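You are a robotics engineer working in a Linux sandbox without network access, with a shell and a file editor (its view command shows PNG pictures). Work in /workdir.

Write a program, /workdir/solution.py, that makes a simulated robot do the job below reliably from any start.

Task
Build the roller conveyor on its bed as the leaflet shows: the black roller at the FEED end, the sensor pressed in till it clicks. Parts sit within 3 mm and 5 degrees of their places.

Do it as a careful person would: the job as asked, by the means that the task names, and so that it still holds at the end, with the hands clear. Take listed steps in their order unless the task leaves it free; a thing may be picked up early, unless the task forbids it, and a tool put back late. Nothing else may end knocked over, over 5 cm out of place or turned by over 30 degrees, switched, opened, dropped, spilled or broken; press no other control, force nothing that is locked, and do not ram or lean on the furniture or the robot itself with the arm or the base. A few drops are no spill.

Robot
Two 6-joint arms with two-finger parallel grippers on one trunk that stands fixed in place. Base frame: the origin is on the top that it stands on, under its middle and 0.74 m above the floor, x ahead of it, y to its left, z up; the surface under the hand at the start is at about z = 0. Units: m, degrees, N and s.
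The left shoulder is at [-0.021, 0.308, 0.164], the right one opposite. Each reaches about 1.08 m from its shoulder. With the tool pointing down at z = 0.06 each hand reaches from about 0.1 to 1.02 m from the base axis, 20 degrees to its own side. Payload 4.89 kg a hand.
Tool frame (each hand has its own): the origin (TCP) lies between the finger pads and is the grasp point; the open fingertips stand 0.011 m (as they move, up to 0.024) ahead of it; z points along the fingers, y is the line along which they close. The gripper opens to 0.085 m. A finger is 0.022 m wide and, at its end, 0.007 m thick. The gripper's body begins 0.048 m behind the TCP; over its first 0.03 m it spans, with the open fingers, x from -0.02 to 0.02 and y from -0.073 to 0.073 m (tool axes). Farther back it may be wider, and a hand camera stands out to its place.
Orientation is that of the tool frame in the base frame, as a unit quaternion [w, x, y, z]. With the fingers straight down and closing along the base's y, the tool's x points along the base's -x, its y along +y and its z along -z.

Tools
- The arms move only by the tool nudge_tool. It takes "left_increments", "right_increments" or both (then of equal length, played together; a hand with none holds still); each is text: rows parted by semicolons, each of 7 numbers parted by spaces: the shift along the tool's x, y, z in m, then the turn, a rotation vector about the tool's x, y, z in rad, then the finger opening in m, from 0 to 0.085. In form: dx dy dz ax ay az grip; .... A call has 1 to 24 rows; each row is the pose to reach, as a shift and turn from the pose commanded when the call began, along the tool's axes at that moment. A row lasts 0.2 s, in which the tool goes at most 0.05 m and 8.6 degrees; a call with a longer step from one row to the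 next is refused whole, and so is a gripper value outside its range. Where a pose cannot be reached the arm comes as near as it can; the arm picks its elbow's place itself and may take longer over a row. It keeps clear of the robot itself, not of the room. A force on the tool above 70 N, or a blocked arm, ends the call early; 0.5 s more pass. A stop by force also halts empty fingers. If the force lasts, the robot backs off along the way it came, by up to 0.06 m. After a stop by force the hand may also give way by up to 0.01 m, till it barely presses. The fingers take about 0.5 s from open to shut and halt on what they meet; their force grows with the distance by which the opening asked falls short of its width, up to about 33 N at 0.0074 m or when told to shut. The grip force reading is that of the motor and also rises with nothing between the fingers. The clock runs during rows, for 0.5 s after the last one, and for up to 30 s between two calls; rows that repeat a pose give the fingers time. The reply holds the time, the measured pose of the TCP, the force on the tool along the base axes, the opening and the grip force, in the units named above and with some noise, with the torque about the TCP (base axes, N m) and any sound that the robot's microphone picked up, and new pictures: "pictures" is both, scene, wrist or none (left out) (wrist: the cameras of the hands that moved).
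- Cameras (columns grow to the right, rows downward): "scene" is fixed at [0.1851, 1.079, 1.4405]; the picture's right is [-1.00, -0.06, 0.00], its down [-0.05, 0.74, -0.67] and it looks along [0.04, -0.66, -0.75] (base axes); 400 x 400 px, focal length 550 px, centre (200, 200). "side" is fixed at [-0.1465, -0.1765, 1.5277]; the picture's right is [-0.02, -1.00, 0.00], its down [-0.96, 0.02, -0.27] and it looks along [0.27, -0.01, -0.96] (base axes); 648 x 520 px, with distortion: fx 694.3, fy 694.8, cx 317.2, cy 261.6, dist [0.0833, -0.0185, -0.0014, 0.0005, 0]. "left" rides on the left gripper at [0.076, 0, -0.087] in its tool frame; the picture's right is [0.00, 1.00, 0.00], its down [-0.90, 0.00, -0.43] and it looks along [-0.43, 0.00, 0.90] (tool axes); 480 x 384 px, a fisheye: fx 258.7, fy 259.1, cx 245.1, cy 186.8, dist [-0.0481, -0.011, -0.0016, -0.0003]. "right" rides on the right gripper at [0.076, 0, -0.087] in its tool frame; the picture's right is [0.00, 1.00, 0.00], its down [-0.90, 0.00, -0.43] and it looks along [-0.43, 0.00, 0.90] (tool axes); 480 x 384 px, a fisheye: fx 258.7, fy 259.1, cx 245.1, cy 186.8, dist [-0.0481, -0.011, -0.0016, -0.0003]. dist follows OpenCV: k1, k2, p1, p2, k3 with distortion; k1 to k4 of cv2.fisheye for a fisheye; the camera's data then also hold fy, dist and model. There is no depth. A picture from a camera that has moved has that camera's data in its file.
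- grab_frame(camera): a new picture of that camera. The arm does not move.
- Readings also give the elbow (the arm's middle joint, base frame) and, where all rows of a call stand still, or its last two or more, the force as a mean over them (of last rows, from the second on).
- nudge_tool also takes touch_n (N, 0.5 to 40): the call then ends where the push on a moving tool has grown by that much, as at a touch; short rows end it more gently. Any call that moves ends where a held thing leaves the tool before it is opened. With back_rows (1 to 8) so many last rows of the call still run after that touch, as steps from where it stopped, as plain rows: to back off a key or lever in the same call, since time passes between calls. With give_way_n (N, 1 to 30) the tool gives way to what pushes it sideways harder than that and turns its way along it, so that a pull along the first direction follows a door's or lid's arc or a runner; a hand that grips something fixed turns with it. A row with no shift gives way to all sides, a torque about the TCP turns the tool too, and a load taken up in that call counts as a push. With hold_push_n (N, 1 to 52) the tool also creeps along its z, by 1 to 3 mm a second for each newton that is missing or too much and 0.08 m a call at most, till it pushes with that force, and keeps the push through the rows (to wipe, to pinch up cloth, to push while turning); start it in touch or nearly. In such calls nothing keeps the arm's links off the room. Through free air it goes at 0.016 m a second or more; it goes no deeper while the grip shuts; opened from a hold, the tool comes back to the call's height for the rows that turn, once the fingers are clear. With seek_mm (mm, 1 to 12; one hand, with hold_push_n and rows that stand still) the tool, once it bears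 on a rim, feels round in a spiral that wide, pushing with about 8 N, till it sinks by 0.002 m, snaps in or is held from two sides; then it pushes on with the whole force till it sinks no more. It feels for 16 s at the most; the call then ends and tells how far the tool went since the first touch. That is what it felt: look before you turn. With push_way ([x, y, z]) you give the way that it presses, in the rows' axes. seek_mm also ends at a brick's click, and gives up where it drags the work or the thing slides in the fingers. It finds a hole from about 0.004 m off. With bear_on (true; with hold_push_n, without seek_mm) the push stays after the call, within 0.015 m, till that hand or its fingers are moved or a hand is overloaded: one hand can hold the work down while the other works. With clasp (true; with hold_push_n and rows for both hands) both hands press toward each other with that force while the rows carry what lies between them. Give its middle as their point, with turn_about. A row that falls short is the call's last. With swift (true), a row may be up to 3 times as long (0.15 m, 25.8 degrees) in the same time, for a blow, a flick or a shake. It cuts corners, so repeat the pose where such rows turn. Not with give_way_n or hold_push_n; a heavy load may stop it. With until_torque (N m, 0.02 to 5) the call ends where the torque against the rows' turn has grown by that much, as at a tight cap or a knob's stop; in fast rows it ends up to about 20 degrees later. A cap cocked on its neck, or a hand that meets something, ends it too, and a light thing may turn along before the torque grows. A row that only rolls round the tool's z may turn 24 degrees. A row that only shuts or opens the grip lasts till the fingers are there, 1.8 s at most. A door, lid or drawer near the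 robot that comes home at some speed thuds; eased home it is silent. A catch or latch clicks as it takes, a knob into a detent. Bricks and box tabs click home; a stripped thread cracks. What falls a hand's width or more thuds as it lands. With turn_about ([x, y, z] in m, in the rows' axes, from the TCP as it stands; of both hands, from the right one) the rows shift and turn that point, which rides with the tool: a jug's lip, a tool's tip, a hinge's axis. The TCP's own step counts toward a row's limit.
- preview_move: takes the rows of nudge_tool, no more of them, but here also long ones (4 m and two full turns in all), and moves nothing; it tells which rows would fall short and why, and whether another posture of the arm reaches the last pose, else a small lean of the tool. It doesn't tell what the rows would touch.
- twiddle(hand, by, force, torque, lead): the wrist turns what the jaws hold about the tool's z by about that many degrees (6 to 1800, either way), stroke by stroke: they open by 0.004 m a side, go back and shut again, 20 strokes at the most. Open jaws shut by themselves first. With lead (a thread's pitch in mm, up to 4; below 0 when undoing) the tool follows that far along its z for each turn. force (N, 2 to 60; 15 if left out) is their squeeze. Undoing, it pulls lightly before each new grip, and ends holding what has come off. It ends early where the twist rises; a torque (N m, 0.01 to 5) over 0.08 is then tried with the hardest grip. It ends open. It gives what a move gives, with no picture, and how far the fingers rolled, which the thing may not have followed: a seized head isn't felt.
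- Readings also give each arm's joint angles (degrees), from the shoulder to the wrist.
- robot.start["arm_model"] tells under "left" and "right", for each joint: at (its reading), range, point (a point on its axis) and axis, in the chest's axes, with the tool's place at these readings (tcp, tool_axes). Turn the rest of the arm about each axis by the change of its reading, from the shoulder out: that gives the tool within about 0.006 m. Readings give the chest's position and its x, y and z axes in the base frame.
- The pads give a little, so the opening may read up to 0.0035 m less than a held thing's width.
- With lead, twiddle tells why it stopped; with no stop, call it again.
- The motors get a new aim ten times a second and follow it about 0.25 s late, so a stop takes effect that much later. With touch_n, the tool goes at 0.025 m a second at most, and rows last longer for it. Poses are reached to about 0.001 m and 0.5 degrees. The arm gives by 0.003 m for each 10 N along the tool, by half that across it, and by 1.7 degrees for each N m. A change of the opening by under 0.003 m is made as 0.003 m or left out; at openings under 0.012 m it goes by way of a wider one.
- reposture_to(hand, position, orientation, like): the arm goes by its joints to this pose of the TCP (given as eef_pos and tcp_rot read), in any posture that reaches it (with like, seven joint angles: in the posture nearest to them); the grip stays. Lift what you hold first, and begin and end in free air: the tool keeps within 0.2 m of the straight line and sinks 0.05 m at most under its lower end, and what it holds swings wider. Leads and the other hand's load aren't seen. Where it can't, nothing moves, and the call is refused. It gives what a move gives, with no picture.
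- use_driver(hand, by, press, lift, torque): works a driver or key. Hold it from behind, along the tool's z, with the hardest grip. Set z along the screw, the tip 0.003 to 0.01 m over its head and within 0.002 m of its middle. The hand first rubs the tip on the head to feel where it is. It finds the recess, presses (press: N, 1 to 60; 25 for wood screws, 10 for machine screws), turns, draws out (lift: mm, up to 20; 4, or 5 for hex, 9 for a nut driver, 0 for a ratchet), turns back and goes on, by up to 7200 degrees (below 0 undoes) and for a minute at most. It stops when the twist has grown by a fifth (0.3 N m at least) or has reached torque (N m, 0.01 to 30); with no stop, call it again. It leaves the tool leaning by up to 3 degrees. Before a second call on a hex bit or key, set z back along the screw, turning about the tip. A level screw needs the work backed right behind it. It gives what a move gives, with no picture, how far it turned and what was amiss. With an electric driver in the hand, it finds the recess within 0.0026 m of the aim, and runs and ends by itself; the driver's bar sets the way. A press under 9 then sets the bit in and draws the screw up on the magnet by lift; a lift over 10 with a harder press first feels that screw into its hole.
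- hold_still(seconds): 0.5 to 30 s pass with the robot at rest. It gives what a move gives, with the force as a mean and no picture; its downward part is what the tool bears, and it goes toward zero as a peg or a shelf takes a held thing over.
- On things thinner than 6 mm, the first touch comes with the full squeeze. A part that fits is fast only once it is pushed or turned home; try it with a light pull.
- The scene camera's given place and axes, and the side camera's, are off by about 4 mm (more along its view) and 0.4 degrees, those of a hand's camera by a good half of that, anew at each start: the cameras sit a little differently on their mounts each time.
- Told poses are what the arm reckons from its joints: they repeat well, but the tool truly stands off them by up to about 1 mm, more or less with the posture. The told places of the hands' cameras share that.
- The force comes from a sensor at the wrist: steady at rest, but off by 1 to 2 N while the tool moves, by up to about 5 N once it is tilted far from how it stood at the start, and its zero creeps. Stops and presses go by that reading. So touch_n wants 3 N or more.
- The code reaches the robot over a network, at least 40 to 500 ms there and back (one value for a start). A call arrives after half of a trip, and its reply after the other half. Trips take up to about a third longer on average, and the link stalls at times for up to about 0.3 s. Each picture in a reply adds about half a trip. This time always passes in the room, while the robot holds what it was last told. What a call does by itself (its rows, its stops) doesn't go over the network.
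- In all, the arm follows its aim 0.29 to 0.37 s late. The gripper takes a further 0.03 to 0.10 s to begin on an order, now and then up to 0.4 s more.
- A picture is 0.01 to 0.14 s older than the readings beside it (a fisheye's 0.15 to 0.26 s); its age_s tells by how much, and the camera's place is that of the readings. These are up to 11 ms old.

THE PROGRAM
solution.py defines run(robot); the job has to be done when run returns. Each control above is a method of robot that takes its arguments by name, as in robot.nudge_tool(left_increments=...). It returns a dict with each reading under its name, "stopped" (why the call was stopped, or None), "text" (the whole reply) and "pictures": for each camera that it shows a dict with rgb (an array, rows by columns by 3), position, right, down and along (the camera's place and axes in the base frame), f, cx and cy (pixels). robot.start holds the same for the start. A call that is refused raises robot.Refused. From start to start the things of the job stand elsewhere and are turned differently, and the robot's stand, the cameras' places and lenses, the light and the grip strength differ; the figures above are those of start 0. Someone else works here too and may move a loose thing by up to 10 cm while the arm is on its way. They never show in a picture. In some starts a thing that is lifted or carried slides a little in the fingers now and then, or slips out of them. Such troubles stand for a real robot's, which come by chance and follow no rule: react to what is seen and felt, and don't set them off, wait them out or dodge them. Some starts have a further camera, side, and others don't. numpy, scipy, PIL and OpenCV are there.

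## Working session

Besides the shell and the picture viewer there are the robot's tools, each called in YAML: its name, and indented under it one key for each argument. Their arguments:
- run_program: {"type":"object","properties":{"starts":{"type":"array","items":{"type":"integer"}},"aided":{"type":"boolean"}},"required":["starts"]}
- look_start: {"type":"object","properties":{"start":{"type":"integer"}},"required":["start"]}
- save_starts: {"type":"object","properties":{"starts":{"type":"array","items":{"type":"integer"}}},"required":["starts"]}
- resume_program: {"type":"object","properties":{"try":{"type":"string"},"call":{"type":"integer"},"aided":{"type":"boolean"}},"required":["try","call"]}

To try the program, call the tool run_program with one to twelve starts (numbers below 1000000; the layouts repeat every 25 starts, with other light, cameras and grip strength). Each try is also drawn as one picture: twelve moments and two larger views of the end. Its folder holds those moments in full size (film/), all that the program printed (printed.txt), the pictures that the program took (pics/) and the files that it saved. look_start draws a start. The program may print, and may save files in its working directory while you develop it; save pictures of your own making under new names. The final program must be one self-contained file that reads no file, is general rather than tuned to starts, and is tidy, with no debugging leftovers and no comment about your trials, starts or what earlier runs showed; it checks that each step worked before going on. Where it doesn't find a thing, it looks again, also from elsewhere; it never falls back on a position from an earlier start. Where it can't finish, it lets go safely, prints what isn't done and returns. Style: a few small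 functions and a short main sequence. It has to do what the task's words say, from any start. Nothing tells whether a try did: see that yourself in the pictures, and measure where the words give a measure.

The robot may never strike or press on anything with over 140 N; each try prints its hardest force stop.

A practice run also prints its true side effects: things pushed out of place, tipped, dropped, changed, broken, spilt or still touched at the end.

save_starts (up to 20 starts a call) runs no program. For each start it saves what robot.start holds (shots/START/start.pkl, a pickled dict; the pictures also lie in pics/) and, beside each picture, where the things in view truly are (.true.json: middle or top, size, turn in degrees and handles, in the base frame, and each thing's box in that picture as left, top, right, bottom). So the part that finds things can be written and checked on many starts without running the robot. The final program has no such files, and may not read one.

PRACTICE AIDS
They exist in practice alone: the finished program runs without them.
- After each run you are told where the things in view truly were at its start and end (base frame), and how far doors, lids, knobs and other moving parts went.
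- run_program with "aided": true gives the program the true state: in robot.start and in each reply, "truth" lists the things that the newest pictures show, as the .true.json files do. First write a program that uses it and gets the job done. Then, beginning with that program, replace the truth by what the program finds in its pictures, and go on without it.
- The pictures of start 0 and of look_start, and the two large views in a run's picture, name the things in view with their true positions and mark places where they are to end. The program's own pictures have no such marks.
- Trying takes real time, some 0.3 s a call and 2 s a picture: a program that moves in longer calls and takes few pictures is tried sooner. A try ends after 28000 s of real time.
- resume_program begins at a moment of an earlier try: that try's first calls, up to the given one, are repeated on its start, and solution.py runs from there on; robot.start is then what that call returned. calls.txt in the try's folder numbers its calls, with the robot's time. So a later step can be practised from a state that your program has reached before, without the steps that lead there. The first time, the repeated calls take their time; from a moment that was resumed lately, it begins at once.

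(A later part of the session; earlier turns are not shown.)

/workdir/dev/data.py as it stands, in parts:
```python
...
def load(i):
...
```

run_program:
  starts: [0,1,2]

```text
start 0: the program ran to its end; ended at 726 s after 422 calls; force stops 0; side effects: none; picture: runs/017_start0/film.png
truly, at the start (base frame, m): side frame middle [0.405, -0.608, 0.039], turned -99.0 degrees; guide rail middle [0.046, -0.587, 0.008], turned -51.0 degrees; side frame middle [0.459, -0.616, 0.039], turned -99.0 degrees; guide rail middle [0.305, -0.56, 0.008], turned -91.0 degrees; drive roller middle [0.232, 0.045, 0.018], turned -87.0 degrees; roller middle [0.234, 0.006, 0.018], turned -87.0 degrees; roller middle [0.236, -0.034, 0.018], turned -87.0 degrees; roller middle [0.295, 0.286, 0.012], turned -31.0 degrees; roller middle [0.147, 0.126, 0.015], turned 103.0 degrees; roller middle [0.23, 0.085, 0.018], turned -87.0 degrees; sensor arch middle [0.38, 0.229, 0.062], turned 12.0 degrees; end stop middle [0.454, -0.132, 0.044], turned -34.0 degrees; counting sensor middle [0.367, -0.03, 0.012], turned 36.0 degrees; leaflet middle [0.618, -0.165, 0.133], turned -88.0 degrees; slotted block middle [0.454, -0.132, 0.009], turned -34.0 degrees; frame rack middle [0.432, -0.612, 0.009], turned -99.0 degrees
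truly, at the end (base frame, m): side frame middle [0.35, -0.25, 0.043], turned 90.0 degrees; guide rail middle [0.35, -0.25, 0.07], turned 90.0 degrees; side frame middle [0.27, -0.25, 0.043], turned 90.0 degrees; guide rail middle [0.27, -0.251, 0.07], turned 90.0 degrees; drive roller middle [0.309, -0.15, 0.051], turned -90.0 degrees; roller middle [0.31, -0.27, 0.051], turned -90.0 degrees; roller middle [0.31, -0.19, 0.051], turned -90.0 degrees; roller middle [0.31, -0.31, 0.051], turned -90.0 degrees; roller middle [0.31, -0.35, 0.051], turned 90.0 degrees; roller middle [0.31, -0.23, 0.051], turned -90.0 degrees; sensor arch middle [0.31, -0.29, 0.07], turned -90.0 degrees; end stop middle [0.31, -0.396, 0.048], turned -90.0 degrees; counting sensor middle [0.31, -0.29, 0.136], turned 91.0 degrees; leaflet middle [0.618, -0.165, 0.133], turned -88.0 degrees
likes [0.95]
  right lean 1/0 0.034 0.034 0.3 [-0.    -0.     0.071]
      #347    hover [0.1, -0.7, 0.3, -0.4, -0.1, -0.1] support 0.93
    confirm end stop support 0.87 share 1.00
    down [0.3, 0.2, -0.4, 0.1, 0.1, -0.2] [-0.3 -0.3  0. ]
    grip 0.0119 [0.1, 0.2, -0.5, -0.2, 0.4, -0.2] [-0.3  0.2  0.5]
      #352    in hand [-1.5, 0.2, -0.4, -0.0, 0.0, 0.1] support 1.00 best 1.00
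      #355    in hand [0.0, -0.1, -0.2, -0.0, 0.0, -0.1] support 1.00 best 1.00
    bed [-0.9, 0.4, 0.2, -0.0, -0.0, 0.0] 0.78
    lowered [ 0.2 -0.8 -0.1] [-0.3 -1.8  0.7]
      #361    placed [-0.7, -0.0, 0.0, 0.2, 0.2, -0.1] support 0.98
sensor arch
      #366      #369    look sensor arch [0.38  0.23  0.086] 0.16 2 [([0.3802, 0.2299, 0.0861], 0.89)]
    lookalikes [0.89]
  right lean 3/0 0.054 0.054 0.3 [-0.    -0.     0.122]
      #375    hover [0.1, 0.1, 0.2, 0.1, -0.1, 0.0] support 0.85
    confirm sensor arch support 0.77 share 0.70
    down [0.1, -0.2, 0.1, -0.2, -0.2, -0.0] [-0.4  0.3  0.8]
    grip 0.032 [-0.0, -0.2, -0.2, -0.2, 0.4, -0.0] [-0.3  0.6  0.7]
      #380    in hand [-0.5, -0.1, 1.5, -0.0, 0.0, 0.1] support 0.90 best 0.90
      #384    in hand [-0.3, 0.1, -0.0, -0.0, 0.3, 0.1] support 0.87 best 0.91
    bed [0.0, -0.4, -0.1, -0.0, -0.0, 0.0] 0.79
    lowered [ 0.4  0.1 -0.8] [ 0.5 -0.1  4.7]
      #390    placed [-0.3, -0.0, -0.1, -0.1, -0.0, 0.2] support 0.84
sensor
      #393      #396    look sensor [ 0.367 -0.03   0.013] 0.12 2 [([0.3674, -0.0304, 0.0116], 0.95)]
    lookalikes [0.95, 0.56, 0.72]
    dot [np.float32(0.9629934)]
  left lean 14/75 0.046 0.046 0.3 [-0.016  0.     0.006]
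      #402    hover [-0.7, 0.2, 0.4, 0.7, 0.6, -0.3] support 0.89
    confirm sensor support 0.94 share 0.57
    down [0.7, 0.1, -0.2, -0.2, -0.1, 0.1] [0.3 1.5 0.9]
    grip 0.0241 [0.7, 0.2, -0.4, -0.2, -0.1, 0.1] [0.1 1.3 0.7]
      #407    in hand [-0.6, -0.0, -0.2, -0.0, -0.0, 0.0] support 0.95 best 0.95
      #411    in hand [-1.2, 0.0, 2.1, 0.0, -0.5, -0.0] support 0.88 best 0.88
    bed [0.0, 0.0, -0.0, 0.0, 0.0, 0.0] 0.00
    support sensor arch [-0.7, -0.4, 0.8, 0.1, 0.0, -0.0] 0.84
    lowered [0.3 0.1 8.6] [-0.2  5.4  3.3]
    pressed [-0.3  0.7  8.7] [-0.9  5.4 10.4]
    STOP left stopped in row 3 (left hand): it sank and bears again, or is held from two sides; the commanded pose is now the measured one [ 0.3108 -0.2729  0.1444] 0.0241
    sought [ 1.2 -2.4  3.6] [-1.   5.4  4.5]
      #419    placed [-0.6, 0.2, -0.3, -0.0, -0.0, -0.0] support 0.91
ALL DONE

start 1: the program crashed; ended at 89 s after 74 calls; force stops 0; side effects: none; picture: runs/017_start1/film.png
truly, at the start (base frame, m): side frame middle [0.412, -0.357, 0.039], turned -75.0 degrees; guide rail middle [0.155, -0.292, 0.008], turned 91.0 degrees; side frame middle [0.464, -0.342, 0.039], turned -75.0 degrees; guide rail middle [0.283, -0.375, 0.008], turned -68.0 degrees; drive roller middle [0.265, 0.262, 0.018], turned -83.0 degrees; roller middle [0.27, 0.222, 0.018], turned -83.0 degrees; roller middle [0.275, 0.183, 0.018], turned -83.0 degrees; roller middle [0.063, 0.307, 0.012], turned 93.0 degrees; roller middle [0.255, 0.341, 0.018], turned -83.0 degrees; roller middle [0.26, 0.302, 0.018], turned -83.0 degrees; sensor arch middle [0.564, 0.307, 0.058], turned -26.0 degrees; end stop middle [0.476, 0.018, 0.044], turned -25.0 degrees; counting sensor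 middle [0.367, 0.17, 0.012], turned 50.0 degrees; leaflet middle [0.636, -0.023, 0.133], turned -90.0 degrees; arch stand middle [0.41, 0.315, 0.009], turned 0.0 degrees; frame rack middle [0.438, -0.35, 0.009], turned -75.0 degrees
truly, at the end (base frame, m): side frame middle [0.412, -0.357, 0.039], turned -75.0 degrees; guide rail middle [0.155, -0.292, 0.008], turned 91.0 degrees; side frame middle [0.464, -0.342, 0.039], turned -75.0 degrees; guide rail middle [0.283, -0.375, 0.008], turned -68.0 degrees; drive roller middle [0.265, 0.262, 0.018], turned -83.0 degrees; roller middle [0.27, 0.222, 0.018], turned -83.0 degrees; roller middle [0.275, 0.183, 0.018], turned -83.0 degrees; roller middle [0.063, 0.307, 0.012], turned 93.0 degrees; roller middle [0.255, 0.341, 0.018], turned -83.0 degrees; roller middle [0.26, 0.302, 0.018], turned -83.0 degrees; sensor arch middle [0.564, 0.307, 0.058], turned -26.0 degrees; end stop middle [0.476, 0.018, 0.044], turned -25.0 degrees; counting sensor middle [0.367, 0.17, 0.012], turned 50.0 degrees; frame rack middle [0.438, -0.35, 0.009], turned -75.0 degrees; slotted block middle [0.476, 0.018, 0.009], turned -25.0 degrees; arch stand middle [0.41, 0.315, 0.009], turned 0.0 degrees
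      #5      #8      #11      #14      #17      #20      #23      #26      #29      #32      #35      #38      #41      #44      #47      #50      #53      #56      #59      #62      #65      #68      #71      #74Traceback (most recent call last):
  File "<frozen runpy>", line 203, in _run_module_as_main
  File "<frozen runpy>", line 88, in _run_code
  File "solution.py", line 5, in run
    try: j_job.run(r)
         ~~~~~~~~~^^^
  File "/workdir/src/j_job.py", line 55, in run
    cell.explore()
    ~~~~~~~~~~~~^^
  File "/workdir/src/f_cell.py", line 92, in explore
    raise Setback("the bed and the leaflet are not in sight")
a_geometry.Setback: the bed and the leaflet are not in sight

start 2: the program ran to its end; ended at 770 s after 408 calls; force stops 0; side effects: none; picture: runs/017_start2/film.png
truly, at the start (base frame, m): side frame middle [0.413, -0.573, 0.039], turned -77.0 degrees; guide rail middle [0.111, -0.598, 0.008], turned -166.0 degrees; side frame middle [0.466, -0.56, 0.039], turned -77.0 degrees; guide rail middle [0.323, -0.568, 0.008], turned -90.0 degrees; drive roller middle [0.161, -0.066, 0.012], turned -138.0 degrees; roller middle [0.275, 0.016, 0.018], turned -90.0 degrees; roller middle [0.275, -0.024, 0.018], turned -90.0 degrees; roller middle [0.067, 0.158, 0.012], turned 9.0 degrees; roller middle [0.275, 0.136, 0.018], turned -90.0 degrees; roller middle [0.275, 0.096, 0.018], turned -90.0 degrees; sensor arch middle [0.5, 0.006, 0.058], turned 86.0 degrees; end stop middle [0.455, -0.191, 0.044], turned -30.0 degrees; counting sensor middle [0.373, -0.03, 0.012], turned -85.0 degrees; frame rack middle [0.44, -0.566, 0.009], turned -77.0 degrees; arch stand middle [0.496, 0.095, 0.009], turned 0.0 degrees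; slotted block middle [0.455, -0.191, 0.009], turned -30.0 degrees
truly, at the end (base frame, m): side frame middle [0.27, -0.25, 0.043], turned 90.0 degrees; guide rail middle [0.35, -0.249, 0.07], turned -90.0 degrees; side frame middle [0.35, -0.25, 0.043], turned 90.0 degrees; guide rail middle [0.27, -0.249, 0.07], turned 90.0 degrees; drive roller middle [0.31, -0.15, 0.051], turned 90.0 degrees; roller middle [0.31, -0.269, 0.051], turned -90.0 degrees; roller middle [0.31, -0.309, 0.051], turned -90.0 degrees; roller middle [0.31, -0.35, 0.051], turned 90.0 degrees; roller middle [0.31, -0.229, 0.051], turned -90.0 degrees; roller middle [0.31, -0.189, 0.051], turned -90.0 degrees; sensor arch middle [0.31, -0.29, 0.07], turned 90.0 degrees; end stop middle [0.31, -0.396, 0.048], turned -90.0 degrees; counting sensor middle [0.31, -0.29, 0.136], turned 90.0 degrees; leaflet middle [0.633, -0.254, 0.133], turned -89.0 degrees; frame rack middle [0.44, -0.566, 0.009], turned -77.0 degrees
    lookalikes [0.91]
  right lean 0/0 0.034 0.034 0.3 [-0.    -0.     0.071]
      #334    hover [-0.2, -0.2, 0.7, 0.0, -0.1, 0.3] support 0.88
    confirm end stop support 0.88 share 0.99
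    down [0.2, 0.0, -0.1, -0.0, -0.0, -0.4] [ 1.1 -0.7  0.3]
    grip 0.0121 [0.2, 0.0, -0.2, -0.0, -0.0, -0.4] [ 1.5 -0.3  0.6]
      #339    in hand [-1.5, 0.2, 1.0, 0.0, 0.0, 0.2] support 1.00 best 1.00
      #342    in hand [0.2, 0.2, -0.0, -0.0, -0.0, 0.1] support 1.00 best 1.00
    bed [-1.7, 0.6, -0.1, 0.0, 0.0, 0.1] 0.72
    lowered [ 0.4 -0.3  0.6] [ 1.1 -0.6  0.6]
      #348    placed [-0.8, 0.2, -0.0, 0.3, 0.2, -0.3] support 1.00
sensor arch
      #353      #356    look sensor arch [0.5   0.006 0.081] 0.16 2 [([0.5004, 0.0063, 0.0813], 0.93)]
    lookalikes [0.93]
  right lean 1/0 0.054 0.054 0.3 [-0.    -0.     0.122]
      #362    hover [0.0, -0.0, -0.6, -0.1, -0.2, -0.1] support 0.88
    confirm sensor arch support 0.82 share 1.00
    down [0.2, -0.1, -0.3, -0.4, 0.2, 0.3] [ 0.3 -0.5  0.8]
    grip 0.032 [0.1, -0.0, -0.7, -0.3, 0.2, 0.3] [ 0.5 -0.9  3.1]
      #367    in hand [0.0, 0.3, 1.0, -0.0, -0.2, -0.1] support 0.90 best 0.90
      #370    in hand [-0.2, 0.1, -0.1, 0.0, 0.4, -0.0] support 0.82 best 0.89
    bed [0.0, -0.1, 0.4, -0.0, 0.1, 0.0] 0.86
    lowered [ 0.6 -0.6 -0.1] [0.6 0.  0.4]
      #376    placed [-0.1, -0.5, 0.2, 0.0, -0.0, -0.0] support 0.87
sensor
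      #379      #382    look sensor [ 0.372 -0.031  0.011] 0.12 2 [([0.3726, -0.0303, 0.011], 0.99)]
    lookalikes [0.99, 0.45, 0.74]
    dot [np.float32(0.9945149)]
  left lean 15/75 0.046 0.046 0.3 [-0.016  0.     0.006]
      #388    hover [-0.6, 0.1, 0.3, 0.3, 0.4, -0.2] support 0.98
    confirm sensor support 0.99 share 0.59
    down [-0.4, 0.1, -0.4, -0.1, 0.1, 0.2] [ 0.9 -0.5 -1.2]
    grip 0.024 [-0.4, 0.1, -0.4, -0.1, 0.1, 0.2] [ 1.  -0.5 -1.3]
      #393    in hand [-1.2, -0.0, 0.7, -0.0, -0.6, 0.0] support 0.97 best 0.97
      #397    in hand [-1.0, 0.0, 0.9, 0.0, 0.5, -0.0] support 1.00 best 1.00
    bed [0.0, 0.0, 0.0, 0.0, 0.0, 0.0] 0.00
    support sensor arch [-0.6, -1.0, 1.2, -0.1, 0.0, 0.0] 0.95
    lowered [-0.3  0.6  9.3] [2.3 0.2 0.8]
    pressed [-0.3  1.   9.2] [ 1.9  1.1 10. ]
    STOP left stopped in row 3 (left hand): it sank and bears again, or is held from two sides; the commanded pose is now the measured one [ 0.3098 -0.2747  0.1418] 0.024
    sought [-1.9 -1.8  1.8] [ 2.3  1.1 -0.8]
      #405    placed [-0.8, -1.1, 1.1, -0.0, 0.0, 0.0] support 0.74
ALL DONE
```

```bash
cd /workdir; python3 - <<'E'
import pickle
for run in '017_start0','017_start2':
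    s,c=pickle.load(open(f'runs/{run}/rec.pkl','rb'))
    seen=set()
    for i,(n,k,r) in enumerate(c):
        if isinstance(r,dict) and n=='nudge_tool':
            ex=[l for l in r['text'].split('\n') if not l.startswith(('time_s','left_','right_','chest','left j','right j'))]
            for e in ex:
                if 'as was asked' not in e: print(run,i+1,e[:300])
    print([x for i,(n,k,r) in enumerate(c) if 'seek_mm' in k for x in r if x not in s])
E
grep -h "SETBACK\|route\|preview\|STOP" runs/017_start[02]/printed.txt | cut -c1-200; grep -h "in hand" runs/017_start[02]/printed.txt | awk -F'[][,]' '{ if ($4>2.5||$4<-2.5||$2>2.5||$2<-2.5) print }'
```

```text
017_start0 416 the left tool went since the first touch: [0.0014, -0.003, -0.0052]
017_start0 416 stopped in row 3 (left hand): it sank and bears again, or is held from two sides; the commanded pose is now the measured one
['left_mean force', 'right_mean force', "left joints allow a turn about the tool's z of", 'the left tool went since the first touch', 'stopped in row 3 (left hand)']
017_start2 321 the right tool went since the first touch: [-0.0002, 0.0022, -0.0011]
017_start2 402 the left tool went since the first touch: [-0.0016, -0.003, -0.0073]
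017_start2 402 the left forearm leant on something, up to 75 N
017_start2 402 hardest press of base, trunk or arm so far: 74 N
017_start2 402 stopped in row 3 (left hand): it sank and bears again, or is held from two sides; the commanded pose is now the measured one
017_start2 403 the left forearm leant on something, up to 13 N
017_start2 403 hardest press of base, trunk or arm so far: 74 N
017_start2 404 the left forearm leant on something, up to 12 N
017_start2 404 hardest press of base, trunk or arm so far: 74 N
017_start2 407 hardest press of base, trunk or arm so far: 74 N
017_start2 408 hardest press of base, trunk or arm so far: 74 N
['left_mean force', 'right_mean force', "right joints allow a turn about the tool's z of", 'the right tool went since the first touch', 'left_mean force', 'right_mean force', "left joints allow a turn about the tool's z of", 'the left tool went since the first touch', 'the left forearm leant on something, up to 75 N', 'hardest press of base, trunk or arm so far', 'stopped in row 3 (left hand)']
SETBACK the guide rail is no longer where it was seen
    STOP left stopped in row 3 (left hand): it sank and bears again, or is held from two sides; the commanded pose is now the measured one [ 0.3108 -0.2729  0.1444] 0.0241
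    STOP left stopped in row 3 (left hand): it sank and bears again, or is held from two sides; the commanded pose is now the measured one [ 0.3098 -0.2747  0.1418] 0.024
```

View /workdir/runs/017_start0/film.png

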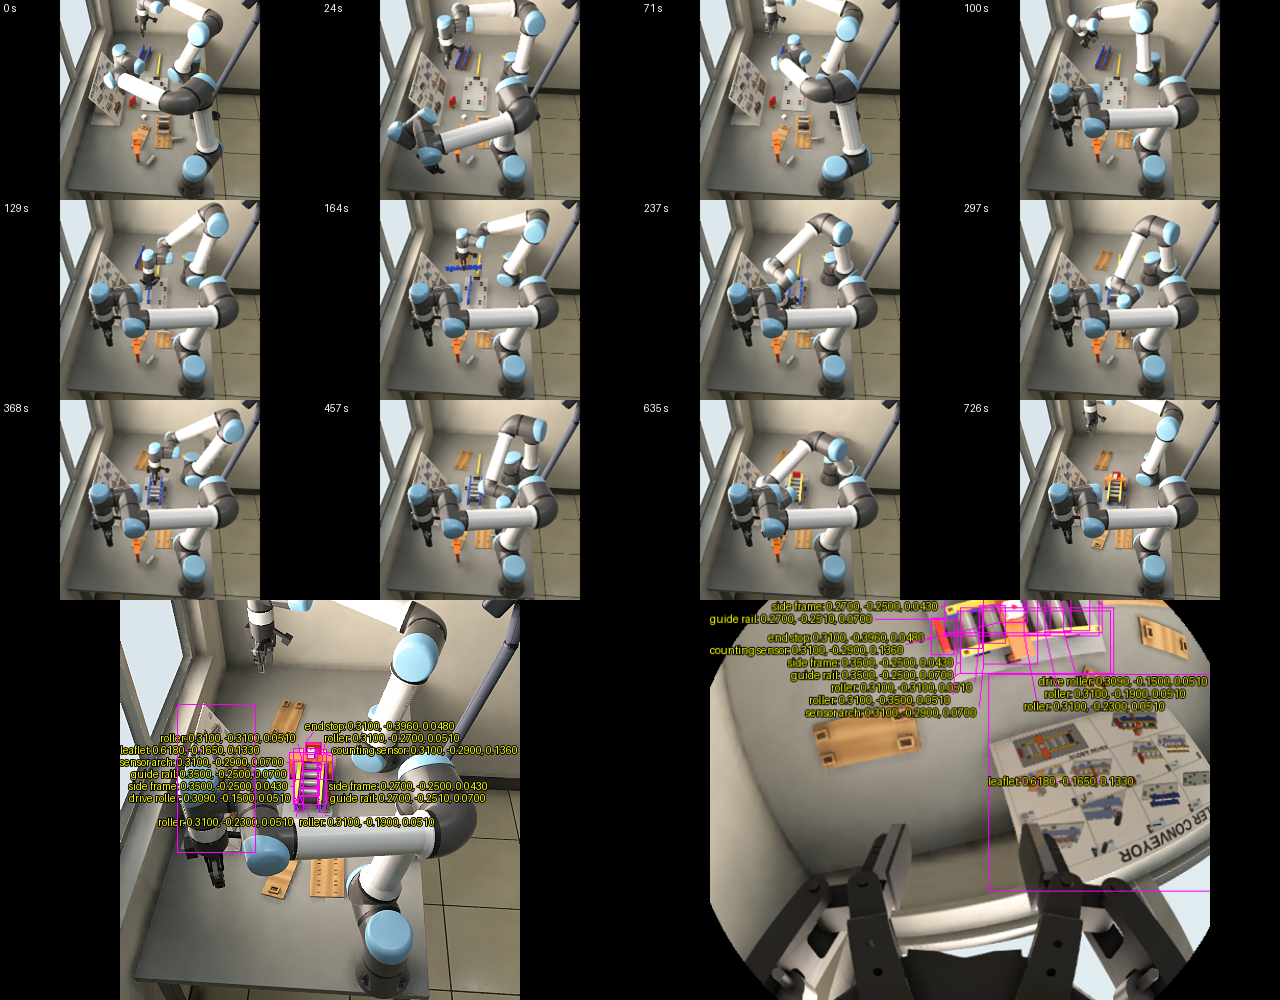

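```bash
cd /workdir && ls && wc -l src/*.py
```

```text
dev
pics
runs
shots
solution.py
src
start0
  205 src/a_geometry.py
  187 src/b_parts.py
  133 src/c_arm.py
  214 src/d_motion.py
  244 src/e_vision.py
  135 src/f_cell.py
   73 src/g_plan.py
  100 src/h_find.py
  127 src/i_hands.py
   72 src/j_job.py
 1490 total
```

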